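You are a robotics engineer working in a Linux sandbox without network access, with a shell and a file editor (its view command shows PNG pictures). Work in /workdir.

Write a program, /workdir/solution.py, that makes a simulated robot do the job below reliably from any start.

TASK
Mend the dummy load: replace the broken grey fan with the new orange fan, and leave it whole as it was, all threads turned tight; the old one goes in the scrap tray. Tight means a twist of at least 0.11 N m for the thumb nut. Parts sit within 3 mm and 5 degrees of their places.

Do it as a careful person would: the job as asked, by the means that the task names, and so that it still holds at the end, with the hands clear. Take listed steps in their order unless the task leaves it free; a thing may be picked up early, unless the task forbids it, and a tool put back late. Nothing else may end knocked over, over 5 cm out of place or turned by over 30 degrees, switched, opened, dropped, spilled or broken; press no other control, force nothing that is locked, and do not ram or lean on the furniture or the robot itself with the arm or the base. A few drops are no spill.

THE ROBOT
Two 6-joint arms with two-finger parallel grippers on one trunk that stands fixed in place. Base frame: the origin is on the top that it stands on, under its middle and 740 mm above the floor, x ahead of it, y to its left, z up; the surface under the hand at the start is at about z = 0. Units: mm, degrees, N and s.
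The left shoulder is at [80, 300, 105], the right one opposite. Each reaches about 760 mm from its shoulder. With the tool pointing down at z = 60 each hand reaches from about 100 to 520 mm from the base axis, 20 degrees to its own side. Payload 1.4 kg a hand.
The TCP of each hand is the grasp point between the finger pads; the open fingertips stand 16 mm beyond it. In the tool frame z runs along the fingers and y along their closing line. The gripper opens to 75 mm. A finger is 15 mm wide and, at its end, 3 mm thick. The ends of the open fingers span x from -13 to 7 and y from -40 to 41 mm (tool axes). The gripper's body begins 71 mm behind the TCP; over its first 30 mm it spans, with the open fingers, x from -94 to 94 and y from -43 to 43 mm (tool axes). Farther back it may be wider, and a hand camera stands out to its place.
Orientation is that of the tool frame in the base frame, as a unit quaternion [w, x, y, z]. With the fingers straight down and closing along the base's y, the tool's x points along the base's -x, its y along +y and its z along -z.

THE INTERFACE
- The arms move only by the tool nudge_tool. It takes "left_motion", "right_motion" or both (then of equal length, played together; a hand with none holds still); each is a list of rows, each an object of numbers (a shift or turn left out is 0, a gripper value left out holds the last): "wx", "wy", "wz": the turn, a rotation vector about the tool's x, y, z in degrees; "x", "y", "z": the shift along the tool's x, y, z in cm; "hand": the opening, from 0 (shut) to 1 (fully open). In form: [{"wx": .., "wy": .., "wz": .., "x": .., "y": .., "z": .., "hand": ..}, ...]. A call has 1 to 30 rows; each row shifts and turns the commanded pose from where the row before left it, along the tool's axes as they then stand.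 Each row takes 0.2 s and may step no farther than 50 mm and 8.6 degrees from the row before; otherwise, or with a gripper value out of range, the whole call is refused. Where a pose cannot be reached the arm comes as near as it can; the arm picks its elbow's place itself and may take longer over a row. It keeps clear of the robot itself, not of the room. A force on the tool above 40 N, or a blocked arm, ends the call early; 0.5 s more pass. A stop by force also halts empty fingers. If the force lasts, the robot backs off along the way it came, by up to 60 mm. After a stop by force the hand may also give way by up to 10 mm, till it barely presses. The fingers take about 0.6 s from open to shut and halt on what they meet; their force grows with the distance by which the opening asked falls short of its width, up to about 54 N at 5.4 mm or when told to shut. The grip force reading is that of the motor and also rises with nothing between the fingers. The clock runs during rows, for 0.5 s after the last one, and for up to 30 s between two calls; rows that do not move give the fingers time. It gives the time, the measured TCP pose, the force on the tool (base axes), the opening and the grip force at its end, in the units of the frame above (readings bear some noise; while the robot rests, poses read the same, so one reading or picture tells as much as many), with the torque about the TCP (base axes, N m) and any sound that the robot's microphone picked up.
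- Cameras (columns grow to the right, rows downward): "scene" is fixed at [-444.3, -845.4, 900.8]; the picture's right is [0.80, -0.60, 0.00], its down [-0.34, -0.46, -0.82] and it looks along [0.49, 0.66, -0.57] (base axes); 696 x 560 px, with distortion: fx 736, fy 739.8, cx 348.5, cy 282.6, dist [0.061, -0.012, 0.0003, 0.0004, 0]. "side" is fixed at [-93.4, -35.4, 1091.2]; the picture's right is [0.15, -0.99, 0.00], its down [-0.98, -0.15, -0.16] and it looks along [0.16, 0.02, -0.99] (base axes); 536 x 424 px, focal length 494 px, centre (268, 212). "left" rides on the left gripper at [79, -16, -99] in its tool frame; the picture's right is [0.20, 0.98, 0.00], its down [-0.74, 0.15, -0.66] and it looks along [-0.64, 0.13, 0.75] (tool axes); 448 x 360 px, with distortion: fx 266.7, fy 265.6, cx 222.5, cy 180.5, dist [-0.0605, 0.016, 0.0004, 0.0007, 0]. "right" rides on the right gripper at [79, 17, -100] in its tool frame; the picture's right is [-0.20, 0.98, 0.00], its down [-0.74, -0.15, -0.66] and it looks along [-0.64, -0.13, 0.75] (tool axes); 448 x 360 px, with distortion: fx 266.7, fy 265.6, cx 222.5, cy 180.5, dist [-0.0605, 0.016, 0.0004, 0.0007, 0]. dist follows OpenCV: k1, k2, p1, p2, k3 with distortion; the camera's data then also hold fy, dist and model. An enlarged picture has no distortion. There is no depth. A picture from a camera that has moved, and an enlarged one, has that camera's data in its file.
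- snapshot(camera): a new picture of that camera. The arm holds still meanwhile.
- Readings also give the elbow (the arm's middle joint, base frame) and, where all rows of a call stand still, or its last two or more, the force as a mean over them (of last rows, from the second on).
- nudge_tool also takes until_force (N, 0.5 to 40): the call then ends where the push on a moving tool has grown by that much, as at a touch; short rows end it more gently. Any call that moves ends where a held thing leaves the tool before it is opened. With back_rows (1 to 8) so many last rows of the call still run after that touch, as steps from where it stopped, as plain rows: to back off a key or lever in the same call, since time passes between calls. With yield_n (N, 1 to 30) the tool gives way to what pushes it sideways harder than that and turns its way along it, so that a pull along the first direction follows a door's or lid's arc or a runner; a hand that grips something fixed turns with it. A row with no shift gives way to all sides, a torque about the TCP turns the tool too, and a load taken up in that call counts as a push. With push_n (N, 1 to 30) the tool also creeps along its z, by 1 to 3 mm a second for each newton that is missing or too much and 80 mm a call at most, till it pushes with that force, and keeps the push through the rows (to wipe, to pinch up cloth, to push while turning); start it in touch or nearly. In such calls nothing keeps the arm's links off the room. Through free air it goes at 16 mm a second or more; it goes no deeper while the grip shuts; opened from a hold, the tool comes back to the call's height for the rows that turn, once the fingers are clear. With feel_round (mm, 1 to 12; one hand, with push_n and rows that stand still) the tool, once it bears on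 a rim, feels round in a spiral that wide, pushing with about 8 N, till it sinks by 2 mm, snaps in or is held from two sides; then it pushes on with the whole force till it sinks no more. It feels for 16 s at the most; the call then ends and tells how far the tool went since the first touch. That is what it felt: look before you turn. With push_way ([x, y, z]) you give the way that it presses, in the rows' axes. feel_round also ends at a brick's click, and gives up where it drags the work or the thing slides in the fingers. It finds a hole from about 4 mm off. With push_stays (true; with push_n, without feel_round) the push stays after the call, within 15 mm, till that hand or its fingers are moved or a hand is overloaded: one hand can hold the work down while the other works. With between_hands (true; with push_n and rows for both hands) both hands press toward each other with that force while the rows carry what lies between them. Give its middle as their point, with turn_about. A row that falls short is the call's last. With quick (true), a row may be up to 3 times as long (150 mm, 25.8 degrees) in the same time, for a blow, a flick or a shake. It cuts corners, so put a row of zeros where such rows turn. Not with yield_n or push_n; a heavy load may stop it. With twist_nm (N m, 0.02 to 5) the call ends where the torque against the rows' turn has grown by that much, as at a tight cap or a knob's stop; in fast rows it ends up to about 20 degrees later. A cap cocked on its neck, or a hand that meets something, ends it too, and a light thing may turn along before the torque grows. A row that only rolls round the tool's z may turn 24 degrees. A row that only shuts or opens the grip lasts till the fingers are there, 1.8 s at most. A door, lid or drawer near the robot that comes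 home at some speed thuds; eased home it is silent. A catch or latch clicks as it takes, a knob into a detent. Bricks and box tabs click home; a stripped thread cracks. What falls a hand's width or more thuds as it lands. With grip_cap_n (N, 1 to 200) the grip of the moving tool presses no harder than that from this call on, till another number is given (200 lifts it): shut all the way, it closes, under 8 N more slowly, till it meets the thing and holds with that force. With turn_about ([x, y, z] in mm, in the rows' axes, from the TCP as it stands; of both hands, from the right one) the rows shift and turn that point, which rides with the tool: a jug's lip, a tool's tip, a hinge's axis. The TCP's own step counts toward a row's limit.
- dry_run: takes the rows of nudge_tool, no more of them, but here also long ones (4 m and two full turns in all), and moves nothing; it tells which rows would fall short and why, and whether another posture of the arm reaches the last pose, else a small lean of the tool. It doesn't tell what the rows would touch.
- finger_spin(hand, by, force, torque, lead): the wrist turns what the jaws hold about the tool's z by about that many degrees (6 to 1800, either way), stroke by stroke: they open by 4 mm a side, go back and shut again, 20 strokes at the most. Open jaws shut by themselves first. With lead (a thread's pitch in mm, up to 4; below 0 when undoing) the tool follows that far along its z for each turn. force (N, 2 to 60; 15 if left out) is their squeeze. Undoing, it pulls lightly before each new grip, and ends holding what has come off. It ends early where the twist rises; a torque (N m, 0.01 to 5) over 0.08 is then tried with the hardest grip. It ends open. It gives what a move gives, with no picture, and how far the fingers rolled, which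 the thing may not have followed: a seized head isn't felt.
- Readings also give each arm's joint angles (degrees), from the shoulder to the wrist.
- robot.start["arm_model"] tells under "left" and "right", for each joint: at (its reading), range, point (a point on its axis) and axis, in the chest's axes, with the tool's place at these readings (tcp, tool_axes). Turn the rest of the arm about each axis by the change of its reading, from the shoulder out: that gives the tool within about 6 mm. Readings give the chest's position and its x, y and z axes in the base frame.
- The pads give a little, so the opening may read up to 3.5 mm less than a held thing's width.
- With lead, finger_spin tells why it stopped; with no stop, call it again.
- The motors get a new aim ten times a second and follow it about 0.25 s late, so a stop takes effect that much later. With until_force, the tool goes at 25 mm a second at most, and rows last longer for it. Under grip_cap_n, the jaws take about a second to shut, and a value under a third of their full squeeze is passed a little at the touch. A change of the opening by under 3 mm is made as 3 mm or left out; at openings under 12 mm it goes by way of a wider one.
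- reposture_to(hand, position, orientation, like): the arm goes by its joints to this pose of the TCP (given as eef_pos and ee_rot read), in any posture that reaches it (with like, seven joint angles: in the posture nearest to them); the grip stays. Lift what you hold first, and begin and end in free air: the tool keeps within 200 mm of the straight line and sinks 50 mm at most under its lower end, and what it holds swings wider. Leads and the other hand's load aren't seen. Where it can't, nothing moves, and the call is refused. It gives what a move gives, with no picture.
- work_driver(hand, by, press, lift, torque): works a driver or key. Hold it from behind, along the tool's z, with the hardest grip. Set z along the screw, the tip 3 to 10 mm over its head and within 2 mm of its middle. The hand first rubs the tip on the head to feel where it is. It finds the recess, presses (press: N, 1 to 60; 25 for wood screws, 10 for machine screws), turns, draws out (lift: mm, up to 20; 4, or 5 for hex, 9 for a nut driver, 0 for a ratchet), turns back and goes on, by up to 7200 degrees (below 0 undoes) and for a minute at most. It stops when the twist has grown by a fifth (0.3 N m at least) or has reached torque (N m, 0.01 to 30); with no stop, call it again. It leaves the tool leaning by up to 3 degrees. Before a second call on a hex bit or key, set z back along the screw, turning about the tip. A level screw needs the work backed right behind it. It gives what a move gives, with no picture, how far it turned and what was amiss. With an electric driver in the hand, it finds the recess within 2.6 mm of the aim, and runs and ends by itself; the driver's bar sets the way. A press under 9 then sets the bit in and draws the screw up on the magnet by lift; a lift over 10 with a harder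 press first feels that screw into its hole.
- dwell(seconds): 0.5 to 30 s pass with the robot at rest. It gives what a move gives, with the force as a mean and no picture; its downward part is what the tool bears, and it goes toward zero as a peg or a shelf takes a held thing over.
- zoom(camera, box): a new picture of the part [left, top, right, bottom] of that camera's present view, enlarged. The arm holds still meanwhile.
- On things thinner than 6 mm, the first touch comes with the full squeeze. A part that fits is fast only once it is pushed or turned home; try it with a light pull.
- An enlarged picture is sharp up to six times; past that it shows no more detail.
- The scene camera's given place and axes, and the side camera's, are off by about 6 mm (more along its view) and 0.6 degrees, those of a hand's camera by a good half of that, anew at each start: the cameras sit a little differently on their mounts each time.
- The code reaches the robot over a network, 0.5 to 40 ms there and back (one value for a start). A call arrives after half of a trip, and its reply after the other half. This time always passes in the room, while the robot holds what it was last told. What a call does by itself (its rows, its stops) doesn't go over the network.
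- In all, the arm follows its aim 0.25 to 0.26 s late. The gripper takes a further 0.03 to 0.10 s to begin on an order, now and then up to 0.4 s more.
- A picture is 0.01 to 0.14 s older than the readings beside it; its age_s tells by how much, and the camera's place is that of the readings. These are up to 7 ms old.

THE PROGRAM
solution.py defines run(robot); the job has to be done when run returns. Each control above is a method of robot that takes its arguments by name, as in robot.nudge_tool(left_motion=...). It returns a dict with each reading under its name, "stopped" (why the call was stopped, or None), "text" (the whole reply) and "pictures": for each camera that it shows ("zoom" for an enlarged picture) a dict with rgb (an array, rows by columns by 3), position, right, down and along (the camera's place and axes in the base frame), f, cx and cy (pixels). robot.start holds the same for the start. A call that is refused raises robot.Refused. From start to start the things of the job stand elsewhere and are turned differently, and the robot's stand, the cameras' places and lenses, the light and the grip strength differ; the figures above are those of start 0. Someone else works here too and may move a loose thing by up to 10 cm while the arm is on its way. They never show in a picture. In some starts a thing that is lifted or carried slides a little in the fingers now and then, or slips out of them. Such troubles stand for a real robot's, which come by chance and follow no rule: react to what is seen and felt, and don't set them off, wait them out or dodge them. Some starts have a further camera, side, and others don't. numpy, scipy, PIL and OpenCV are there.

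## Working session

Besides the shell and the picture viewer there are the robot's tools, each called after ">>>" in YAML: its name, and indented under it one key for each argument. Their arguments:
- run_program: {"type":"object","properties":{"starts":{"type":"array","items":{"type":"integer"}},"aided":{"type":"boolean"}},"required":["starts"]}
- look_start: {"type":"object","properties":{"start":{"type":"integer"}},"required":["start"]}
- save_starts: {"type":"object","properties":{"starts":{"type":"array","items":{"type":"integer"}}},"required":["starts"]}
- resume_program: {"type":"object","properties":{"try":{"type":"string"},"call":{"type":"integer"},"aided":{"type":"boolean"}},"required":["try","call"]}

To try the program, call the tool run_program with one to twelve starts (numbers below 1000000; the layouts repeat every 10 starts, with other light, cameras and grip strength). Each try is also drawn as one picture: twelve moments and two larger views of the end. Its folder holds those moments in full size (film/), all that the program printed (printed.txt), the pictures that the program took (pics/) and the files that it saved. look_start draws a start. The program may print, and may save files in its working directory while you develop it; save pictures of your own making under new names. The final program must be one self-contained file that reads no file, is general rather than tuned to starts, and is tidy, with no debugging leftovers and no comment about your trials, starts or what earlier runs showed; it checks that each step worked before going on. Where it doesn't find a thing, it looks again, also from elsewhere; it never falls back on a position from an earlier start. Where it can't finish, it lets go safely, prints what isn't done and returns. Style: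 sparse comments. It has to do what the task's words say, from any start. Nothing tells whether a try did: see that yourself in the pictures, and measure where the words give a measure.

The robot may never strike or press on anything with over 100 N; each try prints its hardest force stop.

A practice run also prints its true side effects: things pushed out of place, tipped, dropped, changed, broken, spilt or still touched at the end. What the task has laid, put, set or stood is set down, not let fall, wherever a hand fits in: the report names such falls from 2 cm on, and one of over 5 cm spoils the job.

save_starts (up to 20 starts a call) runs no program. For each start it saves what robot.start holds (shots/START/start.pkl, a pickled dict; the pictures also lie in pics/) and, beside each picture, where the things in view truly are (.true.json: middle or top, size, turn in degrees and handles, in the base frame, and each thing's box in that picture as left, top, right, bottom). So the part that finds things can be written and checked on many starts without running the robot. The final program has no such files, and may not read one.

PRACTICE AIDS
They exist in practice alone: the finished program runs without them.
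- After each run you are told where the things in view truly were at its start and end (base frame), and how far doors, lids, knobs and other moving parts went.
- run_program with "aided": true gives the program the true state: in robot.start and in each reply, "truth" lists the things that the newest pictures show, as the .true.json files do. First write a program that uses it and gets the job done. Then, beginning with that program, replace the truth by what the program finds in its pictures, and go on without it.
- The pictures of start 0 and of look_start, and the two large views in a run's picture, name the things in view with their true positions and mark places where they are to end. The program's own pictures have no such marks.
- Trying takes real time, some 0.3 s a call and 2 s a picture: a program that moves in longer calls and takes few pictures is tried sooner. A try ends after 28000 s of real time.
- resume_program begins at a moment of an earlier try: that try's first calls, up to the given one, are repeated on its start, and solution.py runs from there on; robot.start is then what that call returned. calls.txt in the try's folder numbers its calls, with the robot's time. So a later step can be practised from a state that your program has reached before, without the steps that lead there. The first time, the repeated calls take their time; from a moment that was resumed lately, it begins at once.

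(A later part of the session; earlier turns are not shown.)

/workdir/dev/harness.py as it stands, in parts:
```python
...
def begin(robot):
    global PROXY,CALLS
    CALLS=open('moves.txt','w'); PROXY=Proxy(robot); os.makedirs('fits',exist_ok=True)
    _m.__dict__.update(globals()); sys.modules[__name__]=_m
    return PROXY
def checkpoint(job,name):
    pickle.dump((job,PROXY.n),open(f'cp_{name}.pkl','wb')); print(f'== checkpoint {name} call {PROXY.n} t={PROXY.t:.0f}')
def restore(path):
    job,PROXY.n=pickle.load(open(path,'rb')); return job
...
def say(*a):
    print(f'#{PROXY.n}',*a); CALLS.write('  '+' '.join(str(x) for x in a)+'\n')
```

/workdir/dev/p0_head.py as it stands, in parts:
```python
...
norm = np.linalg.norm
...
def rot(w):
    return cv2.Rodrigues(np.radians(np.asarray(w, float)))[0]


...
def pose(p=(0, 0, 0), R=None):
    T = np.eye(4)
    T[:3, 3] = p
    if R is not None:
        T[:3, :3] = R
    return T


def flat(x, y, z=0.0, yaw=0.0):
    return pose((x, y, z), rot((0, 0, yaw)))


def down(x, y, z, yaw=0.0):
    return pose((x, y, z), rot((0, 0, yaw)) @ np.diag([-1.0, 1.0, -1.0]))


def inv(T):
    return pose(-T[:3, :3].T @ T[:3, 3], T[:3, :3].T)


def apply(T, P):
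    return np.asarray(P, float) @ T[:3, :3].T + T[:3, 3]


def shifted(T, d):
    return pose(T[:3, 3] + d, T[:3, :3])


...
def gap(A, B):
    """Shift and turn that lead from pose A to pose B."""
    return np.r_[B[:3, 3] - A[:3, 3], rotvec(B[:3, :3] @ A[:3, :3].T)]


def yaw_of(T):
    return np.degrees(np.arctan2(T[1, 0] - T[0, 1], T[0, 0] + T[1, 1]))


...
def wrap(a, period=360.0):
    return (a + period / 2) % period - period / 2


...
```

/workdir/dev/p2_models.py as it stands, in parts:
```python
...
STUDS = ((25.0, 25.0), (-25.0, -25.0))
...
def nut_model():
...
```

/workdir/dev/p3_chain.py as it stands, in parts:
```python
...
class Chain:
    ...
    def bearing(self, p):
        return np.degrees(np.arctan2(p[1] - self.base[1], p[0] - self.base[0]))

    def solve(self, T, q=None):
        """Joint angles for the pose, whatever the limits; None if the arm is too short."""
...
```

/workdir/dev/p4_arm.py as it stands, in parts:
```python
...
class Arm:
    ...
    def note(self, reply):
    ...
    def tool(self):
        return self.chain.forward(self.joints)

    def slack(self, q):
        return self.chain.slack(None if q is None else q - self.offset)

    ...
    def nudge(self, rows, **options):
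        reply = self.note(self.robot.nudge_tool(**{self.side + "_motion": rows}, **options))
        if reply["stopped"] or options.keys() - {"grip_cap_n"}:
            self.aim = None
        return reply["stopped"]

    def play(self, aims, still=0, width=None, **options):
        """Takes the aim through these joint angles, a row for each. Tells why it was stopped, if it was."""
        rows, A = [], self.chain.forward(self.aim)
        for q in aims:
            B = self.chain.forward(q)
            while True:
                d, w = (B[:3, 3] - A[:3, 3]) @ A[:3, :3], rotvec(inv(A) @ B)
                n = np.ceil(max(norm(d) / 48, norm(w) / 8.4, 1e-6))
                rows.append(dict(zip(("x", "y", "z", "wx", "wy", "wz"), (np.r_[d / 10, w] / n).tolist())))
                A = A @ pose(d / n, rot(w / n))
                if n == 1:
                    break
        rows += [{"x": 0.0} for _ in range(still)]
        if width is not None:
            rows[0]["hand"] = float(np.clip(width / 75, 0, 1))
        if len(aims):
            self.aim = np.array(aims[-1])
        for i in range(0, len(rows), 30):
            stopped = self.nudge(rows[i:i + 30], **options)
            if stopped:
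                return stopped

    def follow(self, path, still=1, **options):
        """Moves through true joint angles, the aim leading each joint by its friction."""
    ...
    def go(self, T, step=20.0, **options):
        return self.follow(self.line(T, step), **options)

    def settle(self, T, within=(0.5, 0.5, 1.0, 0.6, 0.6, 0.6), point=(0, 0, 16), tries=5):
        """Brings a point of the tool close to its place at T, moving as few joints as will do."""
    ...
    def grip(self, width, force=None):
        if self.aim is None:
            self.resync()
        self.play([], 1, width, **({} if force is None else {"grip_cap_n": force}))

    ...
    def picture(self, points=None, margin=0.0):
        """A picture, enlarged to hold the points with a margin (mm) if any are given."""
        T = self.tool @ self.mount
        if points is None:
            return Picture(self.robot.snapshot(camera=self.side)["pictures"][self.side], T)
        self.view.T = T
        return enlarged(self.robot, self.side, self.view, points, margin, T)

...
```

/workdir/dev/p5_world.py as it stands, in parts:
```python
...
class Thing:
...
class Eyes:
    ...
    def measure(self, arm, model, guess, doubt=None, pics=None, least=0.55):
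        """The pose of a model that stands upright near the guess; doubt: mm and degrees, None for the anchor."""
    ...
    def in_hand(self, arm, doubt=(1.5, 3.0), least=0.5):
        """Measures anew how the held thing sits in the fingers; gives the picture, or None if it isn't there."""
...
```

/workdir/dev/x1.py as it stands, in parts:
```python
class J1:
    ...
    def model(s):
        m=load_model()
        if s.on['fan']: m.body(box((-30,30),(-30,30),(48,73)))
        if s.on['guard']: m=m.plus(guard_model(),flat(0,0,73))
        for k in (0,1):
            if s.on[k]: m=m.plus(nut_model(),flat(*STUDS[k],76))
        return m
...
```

```bash
cd /workdir; cat dev/p5_world.py dev/harness.py dev/x1.py dev/build dev/mk dev/util.py
```

```text
# ---------------------------------------------------------------- where things are

class Thing:
    def __init__(self, name, model):
        self.name, self.model = name, model
        self.X = None
        self.in_hand = None
        self.doubt = (12.0, 6.0)

    @property
    def at(self):
        return self.X[:3, 3]


class Eyes:
    """Measures poses with the hand cameras, and learns the arms' joint offsets from them (a Kalman filter)."""

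    PLAY = np.diag(np.square([0.15, 0.2, 0.2, 0.2, 0.15, 0.2]))
    PLANAR = [0, 1, 5]

    def __init__(self, arms):
        self.arms = arms
        self.P = np.diag([1.5 ** 2] * 12 + [15.0 ** 2, 15.0 ** 2, 5.0 ** 2])
        self.anchor = None

    def move_anchor(self, X, doubt):
        self.anchor = np.array([X[0, 3], X[1, 3], yaw_of(X)])
        self.P[12:], self.P[:, 12:] = 0, 0
        self.P[12:, 12:] = np.diag(np.square([doubt[0], doubt[0], doubt[1]]))

    def match(self, pics, model, guess, spread, others, least=0.55):
        """Fits the model near the guess; where that is poor, it is sought over the whole range of doubt."""
        deviation = np.sqrt(np.diag(spread))
        reach, turn = 2.5 * deviation[:3].max(), 2.0 * deviation[5]
        best = Fit(guess)
        if reach < 6:
            best = fit(pics, model, guess, spread, (3, 2, 1.5, 1), others)
        if best.share < least + 0.15:
            centre, n = apply(guess, model.centre), int(min(turn, 180) / 4)
            poses = [turned(guess, (0, 0, 4 * k), centre) for k in range(-n, n + 1)]
            for X in sweep(pics[0], model, poses, max(reach, 8), others, 4):
                f = fit(pics, model, X, spread, (4, 3, 2, 1.5, 1), others, guess)
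                best = max(best, f, key=lambda f: f.share)
        return best

    def measure(self, arm, model, guess, doubt=None, pics=None, least=0.55):
        """The pose of a model that stands upright near the guess; doubt: mm and degrees, None for the anchor."""
        tool, J = arm.chain.state(arm.joints)
        centre = apply(guess, model.centre)
        J = carried_to(J, tool, centre)
        k = 6 * self.arms.index(arm)
        H = np.zeros((6, 15))
        H[:, k:k + 6] = -J
        S = J @ self.PLAY @ J.T + np.diag(np.square([0.4, 0.4, 0.6, 0.25, 0.25, 0.25]))
        if doubt is None:
            H[self.PLANAR, 12:] = np.eye(3)
        else:
            S[self.PLANAR, self.PLANAR] += np.square([doubt[0], doubt[0], doubt[1]])
        S += H @ self.P @ H.T
        if pics is None:
            corners = apply(guess, np.vstack([s.points for s in model.solids]))
            pics = [arm.picture(corners, 4 + 2.5 * np.sqrt(S.diagonal()[:2].max()))]
        f = self.match(pics, model, guess, S, arm.in_the_way(), least)
        if f.share < least:
            return None
        e = gap(guess @ pose(model.centre), f.X @ pose(model.centre))
        K = self.P @ H.T @ np.linalg.inv(S)
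        d = K @ e
        if e @ np.linalg.solve(S, e) < 40:
            self.P -= K @ (S - f.cov) @ K.T
            for i, a in enumerate(self.arms):
                a.offset = a.offset + d[6 * i:6 * i + 6]
            self.anchor += d[12:]
        elif doubt is None:
            self.move_anchor(f.X, (2, 1))
        return arm.tool @ inv(tool) @ f.X

    def in_hand(self, arm, doubt=(1.5, 3.0), least=0.5):
        """Measures anew how the held thing sits in the fingers; gives the picture, or None if it isn't there."""
        thing, tool = arm.held, arm.tool
        guess = tool @ thing.in_hand
        pic = arm.picture(apply(guess, np.vstack([s.points for s in thing.model.solids])), 4 + 2 * doubt[0])
        spread = np.diag(np.square([doubt[0]] * 3 + [doubt[1]] * 3))
        f = self.match([pic], thing.model, guess, spread, arm.in_the_way()[:1], least)
        if f.share < least:
            return None
        thing.in_hand = inv(tool) @ f.X
        return pic


# ======== development harness ========
import os, types, sys, pickle, time, json
np.set_printoptions(precision=2,suppress=True,linewidth=220)
_m=types.ModuleType(__name__); 
class Proxy:
    """Counts and logs the calls."""
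    def __init__(s,robot): s._r=robot; s.start=robot.start; s.Refused=robot.Refused; s.n=0; s.truth=robot.start.get('truth'); s.t=0
    def __reduce__(s): return (_proxy,())
    def __getattr__(s,name):
        def f(**k):
            s.n+=1
            o=getattr(s._r,name)(**k)
            if 'truth' in o: s.truth=o['truth']
            s.t=o.get('time_s',s.t)
            if name not in('zoom','snapshot','dry_run'):
                h=k.get('hand') or ('left' if 'left_motion' in k else 'right')
                extra={a:b for a,b in o.items() if not a.startswith(('left_','right_','chest','left j','right j')) and a not in('text','truth','pictures','time_s') and b}
                opts={a:b for a,b in k.items() if not a.endswith('_motion') and a not in('hand','position','orientation','like')}
                CALLS.write(f"#{s.n} t={s.t:.1f} {name} {h} rows={len(k.get(h+'_motion',[]))} {opts} p={o[h+'_eef_pos']} q={o[h+'_joint angles']} F={o[h+'_wrist_force']} M={o[h+'_moment']} w={o[h+'_gripper_width']} g={o[h+'_grip_force']} {extra}\n"); CALLS.flush()
                if extra or name=='finger_spin': print(f"   #{s.n} {name} {opts} w={o[h+'_gripper_width']} {extra}")
            return o
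        return f
def _proxy(): return PROXY
def begin(robot):
    global PROXY,CALLS
    CALLS=open('moves.txt','w'); PROXY=Proxy(robot); os.makedirs('fits',exist_ok=True)
    _m.__dict__.update(globals()); sys.modules[__name__]=_m
    return PROXY
def checkpoint(job,name):
    pickle.dump((job,PROXY.n),open(f'cp_{name}.pkl','wb')); print(f'== checkpoint {name} call {PROXY.n} t={PROXY.t:.0f}')
def restore(path):
    job,PROXY.n=pickle.load(open(path,'rb')); return job
def overlay(pic,items,z=2):
    im=cv2.resize(np.clip(pic.rgb,0,255).astype(np.uint8)[:,:,::-1],None,fx=z,fy=z,interpolation=cv2.INTER_CUBIC).copy()
    for model,X,others in items:
        E,uv,n=in_picture(pic,model.edges(X,pic.eye,others),X)
        if not len(E): continue
        off,clear=find_edges(pic,E,uv,n,2)
        for p,o,c in zip(uv,off,clear):
            q=((p+.5)*z-.5)*16
            cv2.circle(im,(int(q[0]),int(q[1])),14,(0,255,255) if (abs(o)<1 and c>.3) else (255,0,255),-1,cv2.LINE_AA,4)
    return im
_match=Eyes.match; NFIT=[0]
def match_logged(self,pics,model,guess,spread,others,least=0.55):
    t=time.process_time(); f=_match(self,pics,model,guess,spread,others,least); NFIT[0]+=1
    who=sys._getframe(1).f_code.co_name; name=f'fits/{PROXY.n:04d}_{NFIT[0]:03d}_{who}'
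    CALLS.write(f"    fit {name} share={f.share:.2f} n={f.count} d={gap(guess@pose(model.centre),f.X@pose(model.centre))} sd={np.sqrt(np.diag(f.cov))} cpu={time.process_time()-t:.1f}\n")
    if f.share<least+.1: print(f'   weak fit {name} share={f.share:.2f} n={f.count}')
    cv2.imwrite(name+'.jpg',overlay(pics[0],[(model,f.X,others)]))
    pickle.dump(dict(pics=[dict(rgb=p.rgb.astype(np.uint8),T=p.T,f=p.f,c=p.c,dist=p.dist) for p in pics],guess=guess,spread=spread,X=f.X,share=f.share,tool=others[0][1] if others else None,others=[o[1] for o in others]),open(name+'.pkl','wb'))
    return f
Eyes.match=match_logged
def true_pose(o,name,k=0):
    t=[t for t in o if t['name']==name and 'centre' in t][k]
    X=flat(*t['centre'][:2],t['foot_top_z'][0],t['yaw'])
    return X@flat(0,3.5) if name in('new orange fan','broken grey fan') else X
def say(*a):
    print(f'#{PROXY.n}',*a); CALLS.write('  '+' '.join(str(x) for x in a)+'\n')
class J1:
    def __init__(s,robot):
        s.arms=[Arm(robot,'left'),Arm(robot,'right')]; s.eyes=Eyes(s.arms); s.robot=robot
        s.eyes.move_anchor(true_pose(robot.truth,'dummy load')@flat(4,-5,0,2),(10,4))
        s.on={'fan':True,'guard':True,0:True,1:True}
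    def model(s):
        m=load_model()
        if s.on['fan']: m.body(box((-30,30),(-30,30),(48,73)))
        if s.on['guard']: m=m.plus(guard_model(),flat(0,0,73))
        for k in (0,1):
            if s.on[k]: m=m.plus(nut_model(),flat(*STUDS[k],76))
        return m
    def look(s,a):
        x,y,yaw=s.eyes.anchor
        s.L=s.eyes.measure(a,s.model(),flat(x,y,0,yaw)); return s.L
    def across(s,a,T,**k):
        q=a.chain.solve(T); q0=a.joints; n=int(np.abs(q-q0).max()/5)+1
        a.follow([q0+(q-q0)*i/n for i in range(1,n+1)],**k)
def run(robot):
    robot=begin(robot); j=J1(robot); a=j.arms[0]
    a.go(shifted(a.tool,(0,0,150-a.tool[2,3])))
    say('calib',a.calibrate())
    x,y,yaw=j.eyes.anchor; b=a.chain.bearing((x,y))
    j.across(a,down(x,y,150,b),width=36)
    j.look(a); say(a.offset,j.eyes.anchor)
    rel=lambda z: flat(*STUDS[0],z)@down(0,0,0,b-yaw+45)
    j.across(a,j.L@rel(135)); j.look(a); say(a.offset,j.eyes.anchor)
    for z in (122,107,107):
        a.go(j.L@rel(z),8); ok=a.settle(j.L@rel(z)); e0=gap(a.tool,j.L@rel(z)); j.look(a); say(z,ok,e0,gap(a.tool,j.L@rel(z)),a.lead.ravel())
    checkpoint(j,'a')
    for i in range(3):
        o=a.note(robot.finger_spin(hand='left',by=-1800,lead=-0.7,force=20)); a.aim=None
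        print(o['text'][-420:]); say(gap(a.tool,j.L@rel(107))); a.picture()
        say([t for t in robot.truth if t['name']=='thumb nut'])
        if a.width<22: break
    checkpoint(j,'b')
#!/bin/bash
cd /workdir; cat dev/p[0-9]_*.py dev/harness.py "$1" > solution.py; python3 -m py_compile solution.py
#!/bin/bash
# usage: dev/mk script.py  -> runs the library parts + util + script
cd /workdir; cat dev/p[0-8]_*.py dev/util.py "$1" > /tmp/run_$$.py; shift; python3 /tmp/run_$$.py "$@"; rm /tmp/run_$$.py
import pickle, glob, json, time, sys
np.set_printoptions(precision=2,suppress=True,linewidth=200)
def overlay(pic,items,z=2):
    im=cv2.resize(np.clip(pic.rgb,0,255).astype(np.uint8)[:,:,::-1],None,fx=z,fy=z,interpolation=cv2.INTER_CUBIC).copy()
    for it in items:
        model,X=it[:2]; others=it[2] if len(it)>2 else ()
        E,uv,n=in_picture(pic,model.edges(X,pic.eye,others),X)
        if not len(E): continue
        off,clear=find_edges(pic,E,uv,n,2)
        for p,o,c in zip(uv,off,clear):
            q=((p+.5)*z-.5)*16
            cv2.circle(im,(int(q[0]),int(q[1])),18,(0,255,255) if (abs(o)<1 and c>.3) else (255,0,255),-1,cv2.LINE_AA,4)
    return im
def sheet(ims,name,cols=2):
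    h=max(i.shape[0] for i in ims);w=max(i.shape[1] for i in ims)
    ims=[cv2.copyMakeBorder(i,0,h-i.shape[0],0,w-i.shape[1],0) for i in ims]
    while len(ims)%cols: ims.append(np.zeros_like(ims[0]))
    cv2.imwrite(name,np.vstack([np.hstack(ims[i:i+cols]) for i in range(0,len(ims),cols)]))
def true_pose(o,name,k=0):
    t=[t for t in o['truth'] if t['name']==name and 'centre' in t][k]
    X=flat(*t['centre'][:2],t['foot_top_z'][0],t['yaw'])
    return X@flat(0,3.5) if name in('new orange fan','broken grey fan') else X
def rpose(o,h):
    q=o[h+'_ee_rot']; return pose(o[h+'_eef_pos'],Rotation.from_quat([q[1],q[2],q[3],q[0]]).as_matrix())
def calib(s,h):
    p=Picture(s['pictures'][h]); p.T=inv(rpose(s,h))@p.T; M=fingers_model(75)
    f=max((fit([p],M,X,[3]*3+[.3]*3,(4,3,2,1),prior=np.eye(4)) for X in sweep(p,M,[np.eye(4)],10)),key=lambda f:f.share)
    return inv(f.X)@p.T
```

```bash
cd /workdir/runs/008_start1; ls . film pics fits; cat printed.txt | cut -c1-900; cat moves.txt | cut -c1-330
```

```text
.:
calls.txt
cp_a.pkl
cp_b.pkl
film
film.png
fits
moves.txt
pics
printed.txt
solution.py

film:
00_0s.png
01_5s.png
02_5s.png
03_11s.png
04_16s.png
05_16s.png
06_93s.png
07_93s.png
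08_168s.png
09_236s.png
10_236s.png
11_236s.png

fits:
0006_001_measure.jpg
0006_001_measure.pkl
0008_002_measure.jpg
0008_002_measure.pkl
0011_003_measure.jpg
0011_003_measure.pkl
0015_004_measure.jpg
0015_004_measure.pkl
0018_005_measure.jpg
0018_005_measure.pkl

pics:
000_left.json
000_left.png
000_right.json
000_right.png
000_scene.json
000_scene.png
000_side.json
000_side.png
003_left.json
003_left.png
004_zoom.json
004_zoom.png
007_zoom.json
007_zoom.png
009_zoom.json
009_zoom.png
013_zoom.json
013_zoom.png
017_zoom.json
017_zoom.png
021_zoom.json
021_zoom.png
024_left.json
024_left.png
027_left.json
027_left.png
030_left.json
030_left.png
#4 calib 0.8710382456220872
#6 [ 0.28  0.1  -0.14 -0.13  0.84  0.49] [173.37  67.97 -62.72]
#8 [ 0.34  0.11 -0.19 -0.06  0.95  0.55] [173.38  68.13 -62.54]
#11 122 True [-0.23  0.17  0.87  0.21 -0.08  0.28] [-0.26  0.41  1.11  0.17 -0.12  0.12] [0.4  0.85 0.9  0.65 0.72 0.8  0.4  1.05 1.04 0.75 0.72 0.73]
#15 107 True [ 0.49 -0.21  0.42  0.02  0.38  0.11] [-1.   -0.93  0.53  0.01  0.42 -0.2 ] [0.4  0.85 0.9  0.68 0.62 0.71 0.4  0.97 1.04 0.78 0.7  0.7 ]
#18 107 True [-0.21  0.09  0.36 -0.09 -0.04  0.23] [-0.13  0.08 -0.03  0.04 -0.17  0.16] [0.4  0.81 0.9  0.68 0.59 0.71 0.4  0.97 1.04 0.77 0.7  0.7 ]
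== checkpoint a call 18 t=16
   #19 finger_spin {'by': -1800, 'lead': -0.7, 'force': 20} w=31.5 {'fingers rolled': -791.0, 'strokes': 6}
_rot: [-0.003, -0.002, 1.0, 0.005]
right_wrist_force: [-0.8, 1.0, -0.3]
right_mean force: [0.02, -0.19, 0.0]
right_moment: [-0.03, 0.03, 0.02]
right_gripper_width: 75.0
right_grip_force: 0.1
right_joint angles: [0.7, 25.2, 0.0, 73.7, 81.5, 89.4, 0.5]
right_elbow: [192.0, -298.0, 344.0]
chest position: [-0.2, -0.1, 104.9]
chest axes: [[1.0, 0.0, 0.0], [0.0, 1.0, 0.0], [0.0, 0.0, 1.0]]
fingers rolled: -791.0
strokes: 6
#19 [  1.76   0.61  -0.62  -0.03   1.36 -53.15]
#20 [{'name': 'thumb nut', 'centre': [137.0, 79.0, 88.0], 'size': [21.0, 21.0, 24.0], 'yaw': -62.0, 'tilt': 0, 'foot_top_z': [76.0, 100.0]}, {'name': 'thumb nut', 'centre': [205.0, 58.0, 89.0], 'size': [21.0, 21.0, 24.0], 'yaw': -16.0, 'tilt': 0, 'foot_top_z': [77.0, 101.0]}]
   #21 finger_spin {'by': -1800, 'lead': -0.7, 'force': 20} w=75.0 {'fingers rolled': -550.0, 'strokes': 4}
ot: [-0.003, -0.002, 1.0, 0.005]
right_wrist_force: [0.3, -0.1, -0.4]
right_mean force: [0.05, -0.22, -0.09]
right_moment: [0.02, 0.01, -0.01]
right_gripper_width: 75.0
right_grip_force: 0.0
right_joint angles: [0.7, 25.2, 0.0, 73.7, 81.5, 89.4, 0.5]
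right_elbow: [192.0, -298.0, 344.0]
chest position: [-0.2, -0.1, 104.9]
chest axes: [[1.0, 0.0, 0.0], [0.0, 1.0, 0.0], [0.0, 0.0, 1.0]]
fingers rolled: -550.0
strokes: 4
#21 [  1.48   1.82  -0.81  -0.74   1.99 -63.54]
#22 [{'name': 'thumb nut', 'centre': [137.0, 79.0, 88.0], 'size': [21.0, 21.0, 24.0], 'yaw': -62.0, 'tilt': 0, 'foot_top_z': [76.0, 100.0]}, {'name': 'thumb nut', 'centre': [205.0, 58.0, 91.0], 'size': [21.0, 21.0, 24.0], 'yaw': 173.0, 'tilt': 0, 'foot_top_z': [79.0, 103.0]}]
   #23 finger_spin {'by': -1800, 'lead': -0.7, 'force': 20} w=51.5 {'fingers rolled': -540.0, 'strokes': 4}
rot: [-0.003, -0.001, 1.0, 0.005]
right_wrist_force: [0.0, 0.1, -0.3]
right_mean force: [0.06, -0.03, -0.02]
right_moment: [-0.03, 0.05, 0.03]
right_gripper_width: 75.0
right_grip_force: 0.1
right_joint angles: [0.6, 25.2, 0.0, 73.7, 81.5, 89.4, 0.5]
right_elbow: [192.0, -298.0, 344.0]
chest position: [-0.2, -0.1, 104.9]
chest axes: [[1.0, 0.0, 0.0], [0.0, 1.0, 0.0], [0.0, 0.0, 1.0]]
fingers rolled: -540.0
strokes: 4
#23 [  2.13   1.87  -0.55  -0.99   2.93 -60.36]
#24 [{'name': 'thumb nut', 'centre': [137.0, 79.0, 88.0], 'size': [21.0, 21.0, 24.0], 'yaw': -62.0, 'tilt': 0, 'foot_top_z': [76.0, 100.0]}, {'name': 'thumb nut', 'centre': [205.0, 58.0, 92.0], 'size': [21.0, 21.0, 24.0], 'yaw': -8.0, 'tilt': 0, 'foot_top_z': [80.0, 104.0]}]
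== checkpoint b call 24 t=236
#1 t=0.8 reposture_to left rows=0 {} p=[305.1, 294.8, 129.3] q=[0.7, 4.0, 0.0, 99.6, 76.8, 89.4, 0.9] F=[0.1, 0.1, -0.5] M=[0.0, 0.02, -0.01] w=75.0 g=0.1 {}
#2 t=1.9 nudge_tool left rows=3 {} p=[304.6, 295.1, 149.4] q=[0.6, 4.4, 0.0, 94.6, 81.7, 89.4, 0.9] F=[-3.1, -0.8, -1.2] M=[-0.01, -0.03, 0.0] w=75.0 g=0.0 {}
  calib 0.8710382456220872
#5 t=5.4 nudge_tool left rows=14 {} p=[168.6, 62.0, 148.8] q=[65.7, 7.4, 0.0, 91.3, 81.3, 90.3, -0.3] F=[-1.3, 2.8, -2.0] M=[0.0, 0.03, 0.0] w=36.0 g=0.0 {}
    fit fits/0006_001_measure share=0.86 n=456 d=[ 2.4   5.34  0.02 -0.21  0.88 -2.95] sd=[0.06 0.08 0.18 0.06 0.05 0.06] cpu=0.9
  [ 0.28  0.1  -0.14 -0.13  0.84  0.49] [173.37  67.97 -62.72]
#7 t=8.5 nudge_tool left rows=8 {} p=[206.5, 57.5, 135.5] q=[53.8, 10.6, 0.0, 90.7, 78.8, 89.1, 30.5] F=[-0.4, 3.0, -1.8] M=[0.02, -0.03, -0.03] w=36.0 g=0.1 {}
    fit fits/0008_002_measure share=0.93 n=409 d=[-0.1  -0.17 -0.32 -0.19  0.15  0.37] sd=[0.05 0.03 0.12 0.05 0.05 0.05] cpu=0.2
  [ 0.34  0.11 -0.19 -0.06  0.95  0.55] [173.38  68.13 -62.54]
#9 t=9.9 nudge_tool left rows=3 {} p=[205.6, 58.4, 121.0] q=[53.6, 10.3, 0.0, 94.4, 75.6, 88.8, 30.9] F=[2.0, -2.8, 1.9] M=[0.07, 0.01, -0.02] w=36.0 g=0.1 {}
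#10 t=10.8 nudge_tool left rows=2 {} p=[206.2, 57.9, 121.1] q=[53.6, 10.3, 0.0, 94.3, 75.4, 88.7, 30.4] F=[0.0, -0.4, -1.4] M=[0.01, 0.0, 0.04] w=36.0 g=0.2 {}
    fit fits/0011_003_measure share=0.89 n=422 d=[-0.04  0.15  0.02 -0.14  0.05  0.03] sd=[0.05 0.03 0.12 0.04 0.05 0.05] cpu=0.0
  122 True [-0.23  0.17  0.87  0.21 -0.08  0.28] [-0.26  0.41  1.11  0.17 -0.12  0.12] [0.4  0.85 0.9  0.65 0.72 0.8  0.4  1.05 1.04 0.75 0.72 0.73]
#12 t=12.0 nudge_tool left rows=3 {} p=[205.5, 57.4, 106.7] q=[53.9, 10.4, 0.0, 97.5, 72.0, 89.0, 30.6] F=[0.3, -0.9, 1.5] M=[-0.02, 0.02, -0.02] w=36.0 g=0.1 {}
#13 t=13.0 nudge_tool left rows=2 {} p=[205.7, 59.4, 107.0] q=[53.9, 10.1, 0.0, 97.8, 72.1, 89.5, 31.0] F=[1.5, -2.3, 0.2] M=[-0.05, -0.02, -0.05] w=36.0 g=0.0 {}
#14 t=14.0 nudge_tool left rows=2 {} p=[205.4, 58.5, 106.9] q=[53.9, 10.1, 0.0, 97.8, 72.0, 89.2, 30.7] F=[1.1, -1.8, 1.0] M=[0.04, -0.03, 0.03] w=36.0 g=0.1 {}
    fit fits/0015_004_measure share=0.88 n=424 d=[-1.5  -0.48  0.15 -0.1   0.08 -0.29] sd=[0.05 0.03 0.11 0.04 0.05 0.05] cpu=0.0
  107 True [ 0.49 -0.21  0.42  0.02  0.38  0.11] [-1.   -0.93  0.53  0.01  0.42 -0.2 ] [0.4  0.85 0.9  0.68 0.62 0.71 0.4  0.97 1.04 0.78 0.7  0.7 ]
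#16 t=15.0 nudge_tool left rows=2 {} p=[203.6, 58.3, 108.3] q=[54.0, 10.3, 0.0, 97.3, 72.6, 88.7, 30.5] F=[-1.3, 2.9, -0.8] M=[0.0, -0.04, 0.06] w=36.0 g=0.1 {}
#17 t=15.9 nudge_tool left rows=2 {} p=[204.7, 57.4, 107.0] q=[54.0, 10.5, 0.0, 97.3, 72.4, 88.9, 30.4] F=[-1.2, 2.4, -0.3] M=[0.02, 0.01, -0.01] w=36.0 g=0.0 {}
    fit fits/0018_005_measure share=0.89 n=431 d=[-0.89 -0.23 -0.35  0.04 -0.06 -0.28] sd=[0.05 0.03 0.1  0.04 0.05 0.05] cpu=0.0
  107 True [-0.21  0.09  0.36 -0.09 -0.04  0.23] [-0.13  0.08 -0.03  0.04 -0.17  0.16] [0.4  0.81 0.9  0.68 0.59 0.71 0.4  0.97 1.04 0.77 0.7  0.7 ]
#19 t=93.5 finger_spin left rows=0 {'by': -1800, 'lead': -0.7, 'force': 20} p=[202.3, 56.8, 107.7] q=[51.0, 3.0, 0.0, 105.4, 71.5, 90.3, 80.7] F=[0.7, 0.7, 0.1] M=[0.0, 0.03, 0.02] w=31.5 g=0.0 {'fingers rolled': -791.0, 'strokes': 6}
  [  1.76   0.61  -0.62  -0.03   1.36 -53.15]
  [{'name': 'thumb nut', 'centre': [137.0, 79.0, 88.0], 'size': [21.0, 21.0, 24.0], 'yaw': -62.0, 'tilt': 0, 'foot_top_z': [76.0, 100.0]}, {'name': 'thumb nut', 'centre': [205.0, 58.0, 89.0], 'size': [21.0, 21.0, 24.0], 'yaw': -16.0, 'tilt': 0, 'foot_top_z': [77.0, 101.0]}]
#21 t=167.8 finger_spin left rows=0 {'by': -1800, 'lead': -0.7, 'force': 20} p=[202.3, 55.7, 107.9] q=[51.4, 2.2, 0.0, 106.1, 72.3, 91.0, 91.5] F=[0.4, -1.0, -0.9] M=[0.02, 0.01, 0.02] w=75.0 g=0.1 {'fingers rolled': -550.0, 'strokes': 4}
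  [  1.48   1.82  -0.81  -0.74   1.99 -63.54]
  [{'name': 'thumb nut', 'centre': [137.0, 79.0, 88.0], 'size': [21.0, 21.0, 24.0], 'yaw': -62.0, 'tilt': 0, 'foot_top_z': [76.0, 100.0]}, {'name': 'thumb nut', 'centre': [205.0, 58.0, 91.0], 'size': [21.0, 21.0, 24.0], 'yaw': 173.0, 'tilt': 0, 'foot_top_z': [79.0, 103.0]}]
#23 t=235.8 finger_spin left rows=0 {'by': -1800, 'lead': -0.7, 'force': 20} p=[201.8, 55.7, 107.6] q=[52.1, 2.7, 0.0, 105.5, 72.5, 91.9, 89.0] F=[0.2, -0.1, 0.3] M=[-0.01, -0.01, 0.01] w=51.5 g=0.1 {'fingers rolled': -540.0, 'strokes': 4}
  [  2.13   1.87  -0.55  -0.99   2.93 -60.36]
  [{'name': 'thumb nut', 'centre': [137.0, 79.0, 88.0], 'size': [21.0, 21.0, 24.0], 'yaw': -62.0, 'tilt': 0, 'foot_top_z': [76.0, 100.0]}, {'name': 'thumb nut', 'centre': [205.0, 58.0, 92.0], 'size': [21.0, 21.0, 24.0], 'yaw': -8.0, 'tilt': 0, 'foot_top_z': [80.0, 104.0]}]
```

View /workdir/runs/008_start1/film.png

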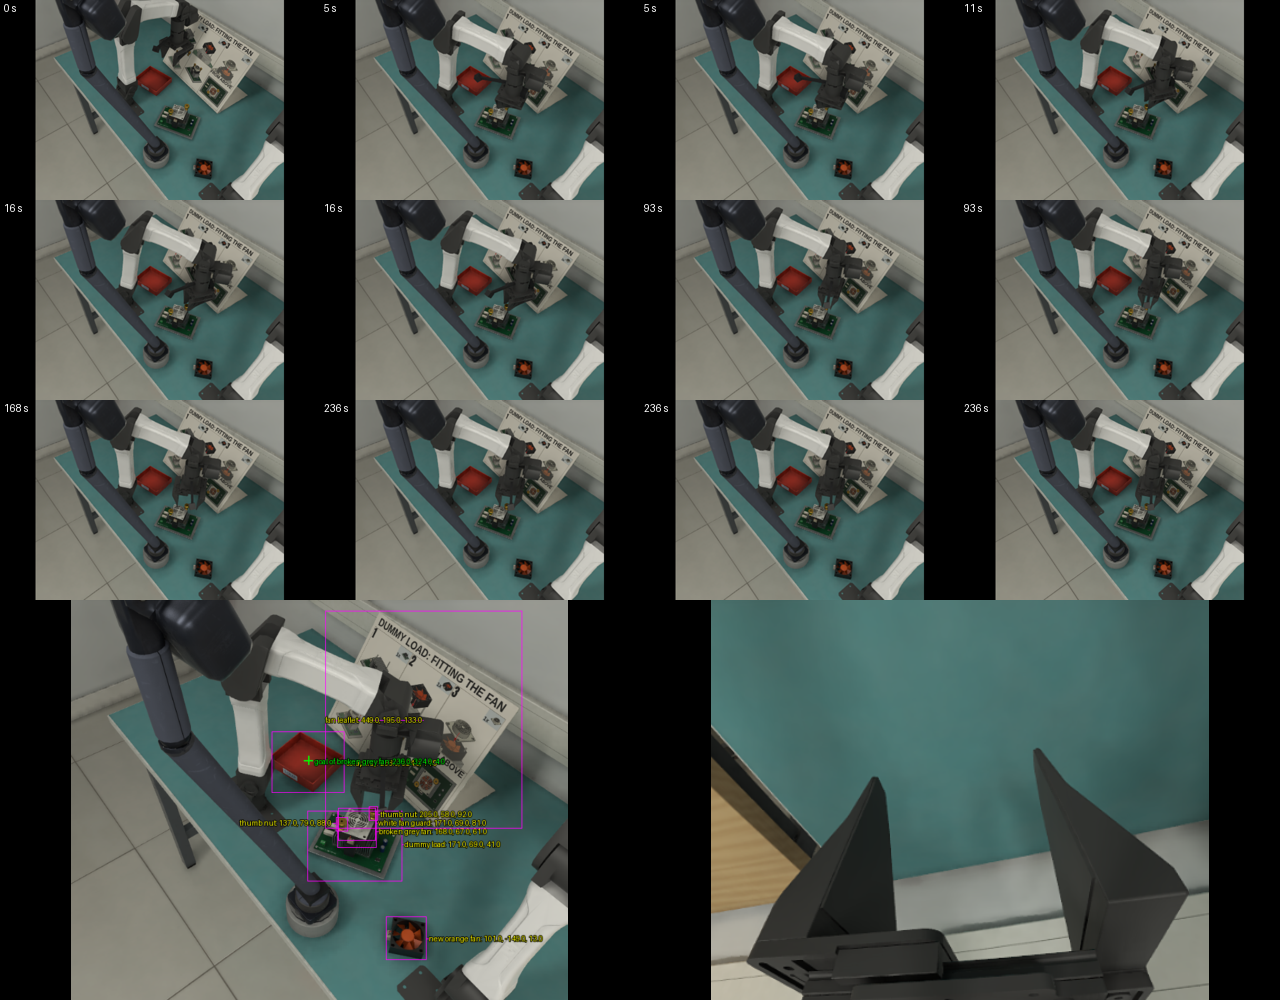

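```bash
cd /workdir; cat runs/008_start1/calls.txt | cut -c1-200 | tail -15; python3 -c "
import cv2,numpy as np
a=[cv2.imread('runs/008_start1/'+p) for p in ('fits/0018_005_measure.jpg',)]
b=[cv2.resize(cv2.imread('runs/008_start1/pics/'+p),(896,716)) for p in ('030_left.png',)]
cv2.imwrite('v/a.jpg',np.hstack([cv2.resize(a[0],(896,716)),b[0]]))"
```

```text
10 10.8 s nudge_tool
11 10.8 s zoom
12 12.0 s nudge_tool
13 13.0 s nudge_tool
14 14.0 s nudge_tool
15 14.0 s zoom
16 15.0 s nudge_tool
17 15.9 s nudge_tool
18 15.9 s zoom
19 93.5 s finger_spin
20 93.5 s snapshot
21 167.8 s finger_spin
22 167.8 s snapshot
23 235.8 s finger_spin
24 235.9 s snapshot
```

View /workdir/v/a.jpg

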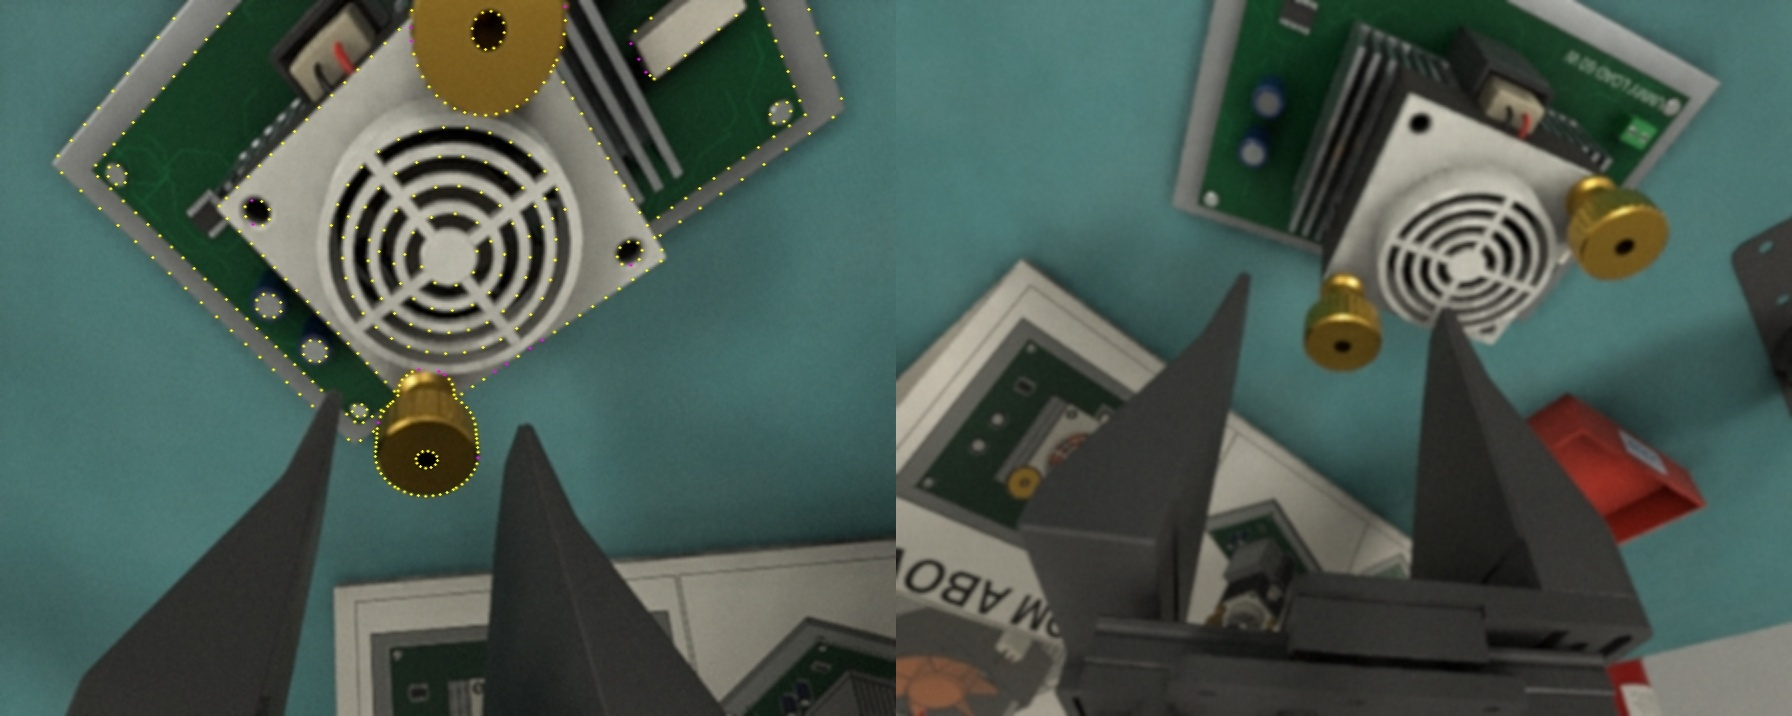

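```bash
cd /workdir; python3 - <<'E'
import re
s=open('dev/p4_arm.py').read()
s=s.replace('''n = np.ceil(max(norm(d) / 48, norm(w) / 8.4, 1e-6))''','''n = np.ceil(max(norm(d) / 48, norm(w) / (25 if options.get("quick") else 8.4), 1e-6))''')
s=s.replace('''options.keys() - {"grip_cap_n"}''','''options.keys() - {"grip_cap_n", "quick"}''')
open('dev/p4_arm.py','w').write(s)
E
python3 - <<'E'
import pickle,numpy as np
s=pickle.load(open('/workdir/shots/1/start.pkl','rb'))
print(s['arm_model']['left']['range'])
E
cat > dev/x2.py <<'E'
exec(open('/workdir/dev/x1.py').read().split('def run')[0])
def nutinfo(robot):
    return [(t['centre'],t['yaw'],t['tilt']) for t in robot.truth if t['name'] in('thumb nut','dummy load') and 'centre' in t]
def run(robot):
    W=time.time()
    robot=begin(robot); j=restore('/workdir/runs/008_start1/cp_a.pkl'); a=j.arms[0]
    c=apply(j.L,(*STUDS[0],107)); b=a.chain.bearing(c)
    ok=[y for y in range(-130,131,2) if a.slack(a.chain.solve(down(*c,b+y)))>2.5]; lo,hi=b+min(ok),b+max(ok); say('range',min(ok),max(ok))
    def yaw_now(): 
        T=a.tool; return b+wrap(np.degrees(np.arctan2(-T[1,0],-T[0,0]))-b)
    def roll(to,z,step,**k):
        y0=yaw_now(); n=int(abs(to-y0)/step)+1; q=a.joints; z0=a.tool[2,3]; path=[]
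        for i in range(1,n+1):
            q=a.chain.solve(down(c[0],c[1],z0+(z-z0)*i/n,y0+(to-y0)*i/n),q); path.append(q)
        return a.follow(path,1,**k)
    z=107.5; total=0
    for i in range(11):
        step=(8,8,16,16,16,23,23,23,16,16,16)[i]; k=dict(quick=True) if step>8.4 else {}
        roll(lo,z,step,**k); e0=gap(a.tool,down(*c[:2],z,lo))
        a.grip(0,12); e1=gap(a.tool,down(*c[:2],z,lo)); w=a.width
        z+=(hi-lo)/360*0.7
        roll(hi,z,step,**k); e2=gap(a.tool,down(*c[:2],z,hi)); w2=a.width
        a.grip(34); e3=gap(a.tool,down(*c[:2],z,hi))
        say(i,f't={robot.t:.0f} wall={time.time()-W:.0f}',e0[:3],e1[:3],e2[:3],e3[:3],w,w2,nutinfo(robot))
    a.picture(); say(nutinfo(robot))
    checkpoint(j,'c')
E
dev/build dev/x2.py
```

```text
[[-148.0, 173.0], [-88.0, 118.0], [0.0, 0.0], [2.0, 175.0], [-88.0, 88.0], [2.0, 178.0], [-118.0, 118.0]]
```

>>> resume_program:
  try: "008_start1"
  call: 18
  aided: true

```text
start 1: the program ran to its end; ended at 137 s after 48 calls; force stops 0; side effects: none; picture: runs/009_start1/film.png
truly, at the start (base frame, mm): dummy load middle [171.0, 69.0, 41.0], turned -62.0 degrees; new orange fan middle [101.0, -149.0, 13.0], turned -140.0 degrees; white fan guard middle [171.0, 69.0, 81.0], turned -62.0 degrees; thumb nut middle [137.0, 79.0, 88.0], turned -62.0 degrees; thumb nut middle [205.0, 58.0, 88.0], turned -62.0 degrees; broken grey fan middle [168.0, 67.0, 61.0], turned -62.0 degrees; scrap tray top [236.0, 324.0, 4.0], turned -78.0 degrees; scrap tray middle [236.0, 324.0, 14.0], turned -78.0 degrees; fan leaflet middle [449.0, 195.0, 133.0], turned -94.0 degrees
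truly, at the end (base frame, mm): dummy load middle [171.0, 69.0, 41.0], turned -62.0 degrees; new orange fan middle [101.0, -149.0, 13.0], turned -140.0 degrees; white fan guard middle [171.0, 69.0, 81.0], turned -62.0 degrees; thumb nut middle [137.0, 79.0, 88.0], turned -62.0 degrees; thumb nut middle [205.0, 58.0, 92.0], turned 55.0 degrees; broken grey fan middle [168.0, 67.0, 61.0], turned -62.0 degrees; scrap tray top [236.0, 324.0, 4.0], turned -78.0 degrees; fan leaflet middle [449.0, 195.0, 133.0], turned -94.0 degrees; scrap tray middle [236.0, 324.0, 14.0], turned -78.0 degrees
#18 range -122 124
#23 0 t=31 wall=40 [-0.42 -1.03 -0.97] [-1.08 -0.49 -0.79] [-0.61 -0.88  0.23] [ 0.23 -0.02  0.05] 20.0 19.5 [([171.0, 69.0, 41.0], -62.0, 0), ([137.0, 79.0, 88.0], -62.0, 0), ([205.0, 58.0, 88.0], 169.0, 0)]
#29 1 t=49 wall=82 [-0.57 -0.54 -0.22] [-0.87 -0.58 -0.15] [-0.36 -0.69  0.77] [0.72 0.12 0.46] 19.5 19.5 [([171.0, 69.0, 41.0], -62.0, 0), ([137.0, 79.0, 88.0], -62.0, 0), ([205.0, 58.0, 89.0], 52.0, 0)]
#33 2 t=60 wall=106 [-0.03  0.12 -0.45] [-0.28 -0.35 -0.43] [-0.43 -0.7   0.54] [-0.04 -0.02  0.21] 19.8 19.5 [([171.0, 69.0, 41.0], -62.0, 0), ([137.0, 79.0, 88.0], -62.0, 0), ([205.0, 58.0, 89.0], -67.0, 0)]
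#37 3 t=70 wall=127 [ 1.31  0.46 -0.81] [ 1.51 -0.57  0.23] [-0.86 -2.21  1.09] [ 0.56 -3.67  1.18] 20.0 19.5 [([171.0, 69.0, 41.0], -62.0, 0), ([137.0, 79.0, 88.0], -62.0, 0), ([205.0, 58.0, 90.0], 170.0, 0)]
#41 4 t=80 wall=150 [ 0.63 -0.18 -0.14] [ 1.34 -0.46  0.03] [-0.78 -2.27  1.05] [-0.22 -2.86  0.29] 19.5 19.5 [([171.0, 69.0, 41.0], -62.0, 0), ([137.0, 79.0, 88.0], -62.0, 0), ([205.0, 58.0, 90.0], 51.0, 0)]
#45 5 t=89 wall=165 [ 0.68 -0.65 -0.69] [ 0.78 -0.45 -0.59] [-0.99 -1.7   0.43] [0.58 0.01 0.02] 19.5 19.5 [([171.0, 69.0, 41.0], -62.0, 0), ([137.0, 79.0, 88.0], -62.0, 0), ([205.0, 58.0, 91.0], -74.0, 0)]
#49 6 t=97 wall=181 [-0.89 -1.54 -0.31] [-0.77 -0.39  0.06] [-0.38 -0.74  1.07] [0.08 0.34 0.55] 19.5 19.5 [([171.0, 69.0, 41.0], -62.0, 0), ([137.0, 79.0, 88.0], -62.0, 0), ([205.0, 58.0, 91.0], 168.0, 0)]
#53 7 t=106 wall=197 [ 0.13 -0.05 -1.15] [ 0.25 -0.35 -0.43] [-0.92 -1.56  0.97] [-1.57 -1.22  1.03] 19.5 19.5 [([171.0, 69.0, 41.0], -62.0, 0), ([137.0, 79.0, 88.0], -62.0, 0), ([205.0, 58.0, 92.0], 46.0, 0)]
#57 8 t=116 wall=217 [ 0.36 -0.04 -1.13] [ 0.56 -0.39 -0.69] [-1.06 -1.68  0.47] [-1.39 -1.58  0.49] 19.5 19.5 [([171.0, 69.0, 41.0], -62.0, 0), ([137.0, 79.0, 88.0], -62.0, 0), ([205.0, 58.0, 92.0], -70.0, 0)]
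#61 9 t=127 wall=236 [ 0.35 -0.23 -0.87] [ 0.61 -0.25 -0.96] [-1.16 -1.47  0.19] [-0.78 -1.83 -0.22] 19.5 19.5 [([171.0, 69.0, 41.0], -62.0, 0), ([137.0, 79.0, 88.0], -62.0, 0), ([205.0, 58.0, 92.0], 175.0, 0)]
#65 10 t=137 wall=254 [ 1.46 -0.5  -1.02] [ 1.42 -0.34 -0.32] [-1.26 -1.75  0.66] [-0.87 -1.47 -0.42] 19.5 19.5 [([171.0, 69.0, 41.0], -62.0, 0), ([137.0, 79.0, 88.0], -62.0, 0), ([205.0, 58.0, 92.0], 55.0, 0)]
#66 [([171.0, 69.0, 41.0], -62.0, 0), ([137.0, 79.0, 88.0], -62.0, 0), ([205.0, 58.0, 92.0], 55.0, 0)]
== checkpoint c call 66 t=137
```

```bash
cd /workdir; cat > dev/x3.py <<'E'
exec(open('/workdir/dev/x2.py').read().split('def run(')[0])
def run(robot):
    W=time.time()
    robot=begin(robot); j=restore('/workdir/runs/009_start1/cp_c.pkl'); a=j.arms[0]
    c=apply(j.L,(*STUDS[0],107)); b=a.chain.bearing(c)
    lo,hi=b-120,b+120
    def yaw_now(): 
        T=a.tool; return b+wrap(np.degrees(np.arctan2(-T[1,0],-T[0,0]))-b)
    def roll(to,z,step,**k):
        y0=yaw_now(); n=int(abs(to-y0)/step)+1; q=a.joints; z0=a.tool[2,3]; path=[]
        for i in range(1,n+1):
            q=a.chain.solve(down(c[0],c[1],z0+(z-z0)*i/n,y0+(to-y0)*i/n),q); path.append(q)
        return a.follow(path,1,**k)
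    def look():
        x,y,yaw=j.eyes.anchor; j.on[0]=False
        j.L=j.eyes.measure(a,j.model(),flat(x,y,0,yaw)); return j.L
    yaw=hi-10
    look(); c=apply(j.L,(*STUDS[0],107))
    T=down(c[0],c[1],111.5,yaw); a.go(T); a.settle(T)
    a.grip(0,12); say('gripped',a.width,a.tool[:3,3])
    for dz in (3,6,10,16):
        a.go(shifted(T,(0,0,dz)),5); say(dz,gap(T,a.tool),a.reply['left_wrist_force'],a.width,nutinfo(robot))
    nut=Thing('nut',nut_model()); nut.in_hand=inv(down(0,0,31)); a.held=nut
    j.eyes.in_hand(a); say('inhand',gap(inv(down(0,0,31)),nut.in_hand))
    checkpoint(j,'d')
    for z in (86,84):
        look(); c=apply(j.L,(*STUDS[0],107))
        N=a.tool@nut.in_hand
        goal=lambda z: pose(apply(j.L,(*STUDS[0],z)),rot((0,0,yaw_of(N))))@inv(nut.in_hand)
        a.go(goal(z),5); ok=a.settle(goal(z),point=nut.in_hand[:3,3]); say(z,ok,gap(a.tool,goal(z)))
    look(); say(gap(a.tool,goal(84)))
    a.go(goal(76),2); say('down',apply(inv(j.L)@a.tool@nut.in_hand,(0,0,0)),a.reply['left_wrist_force'],nutinfo(robot))
    a.picture(); z=a.tool[2,3]-2
    a.held=None
    for i in range(12):
        st=roll(lo,z,16,quick=True,twist_nm=0.06); say(i,st,yaw_now()-b,a.tool[2,3],a.reply['left_moment'],a.width,nutinfo(robot))
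        if st: break
        a.grip(34); z-=0.45
        roll(hi,z+1,23,quick=True); a.grip(0,8)
    checkpoint(j,'e')
    a.grip(34); a.picture()
    roll(b,107.5,16,quick=True)
    o=a.note(robot.finger_spin(hand='left',by=200,lead=0.7,force=15,torque=0.15)); a.aim=None
    print([l for l in o['text'].split('\n') if not l.startswith(('left','right','chest'))]); say(nutinfo(robot),time.time()-W)
    checkpoint(j,'f')
E
dev/build dev/x3.py
```

```text
(no output)
```

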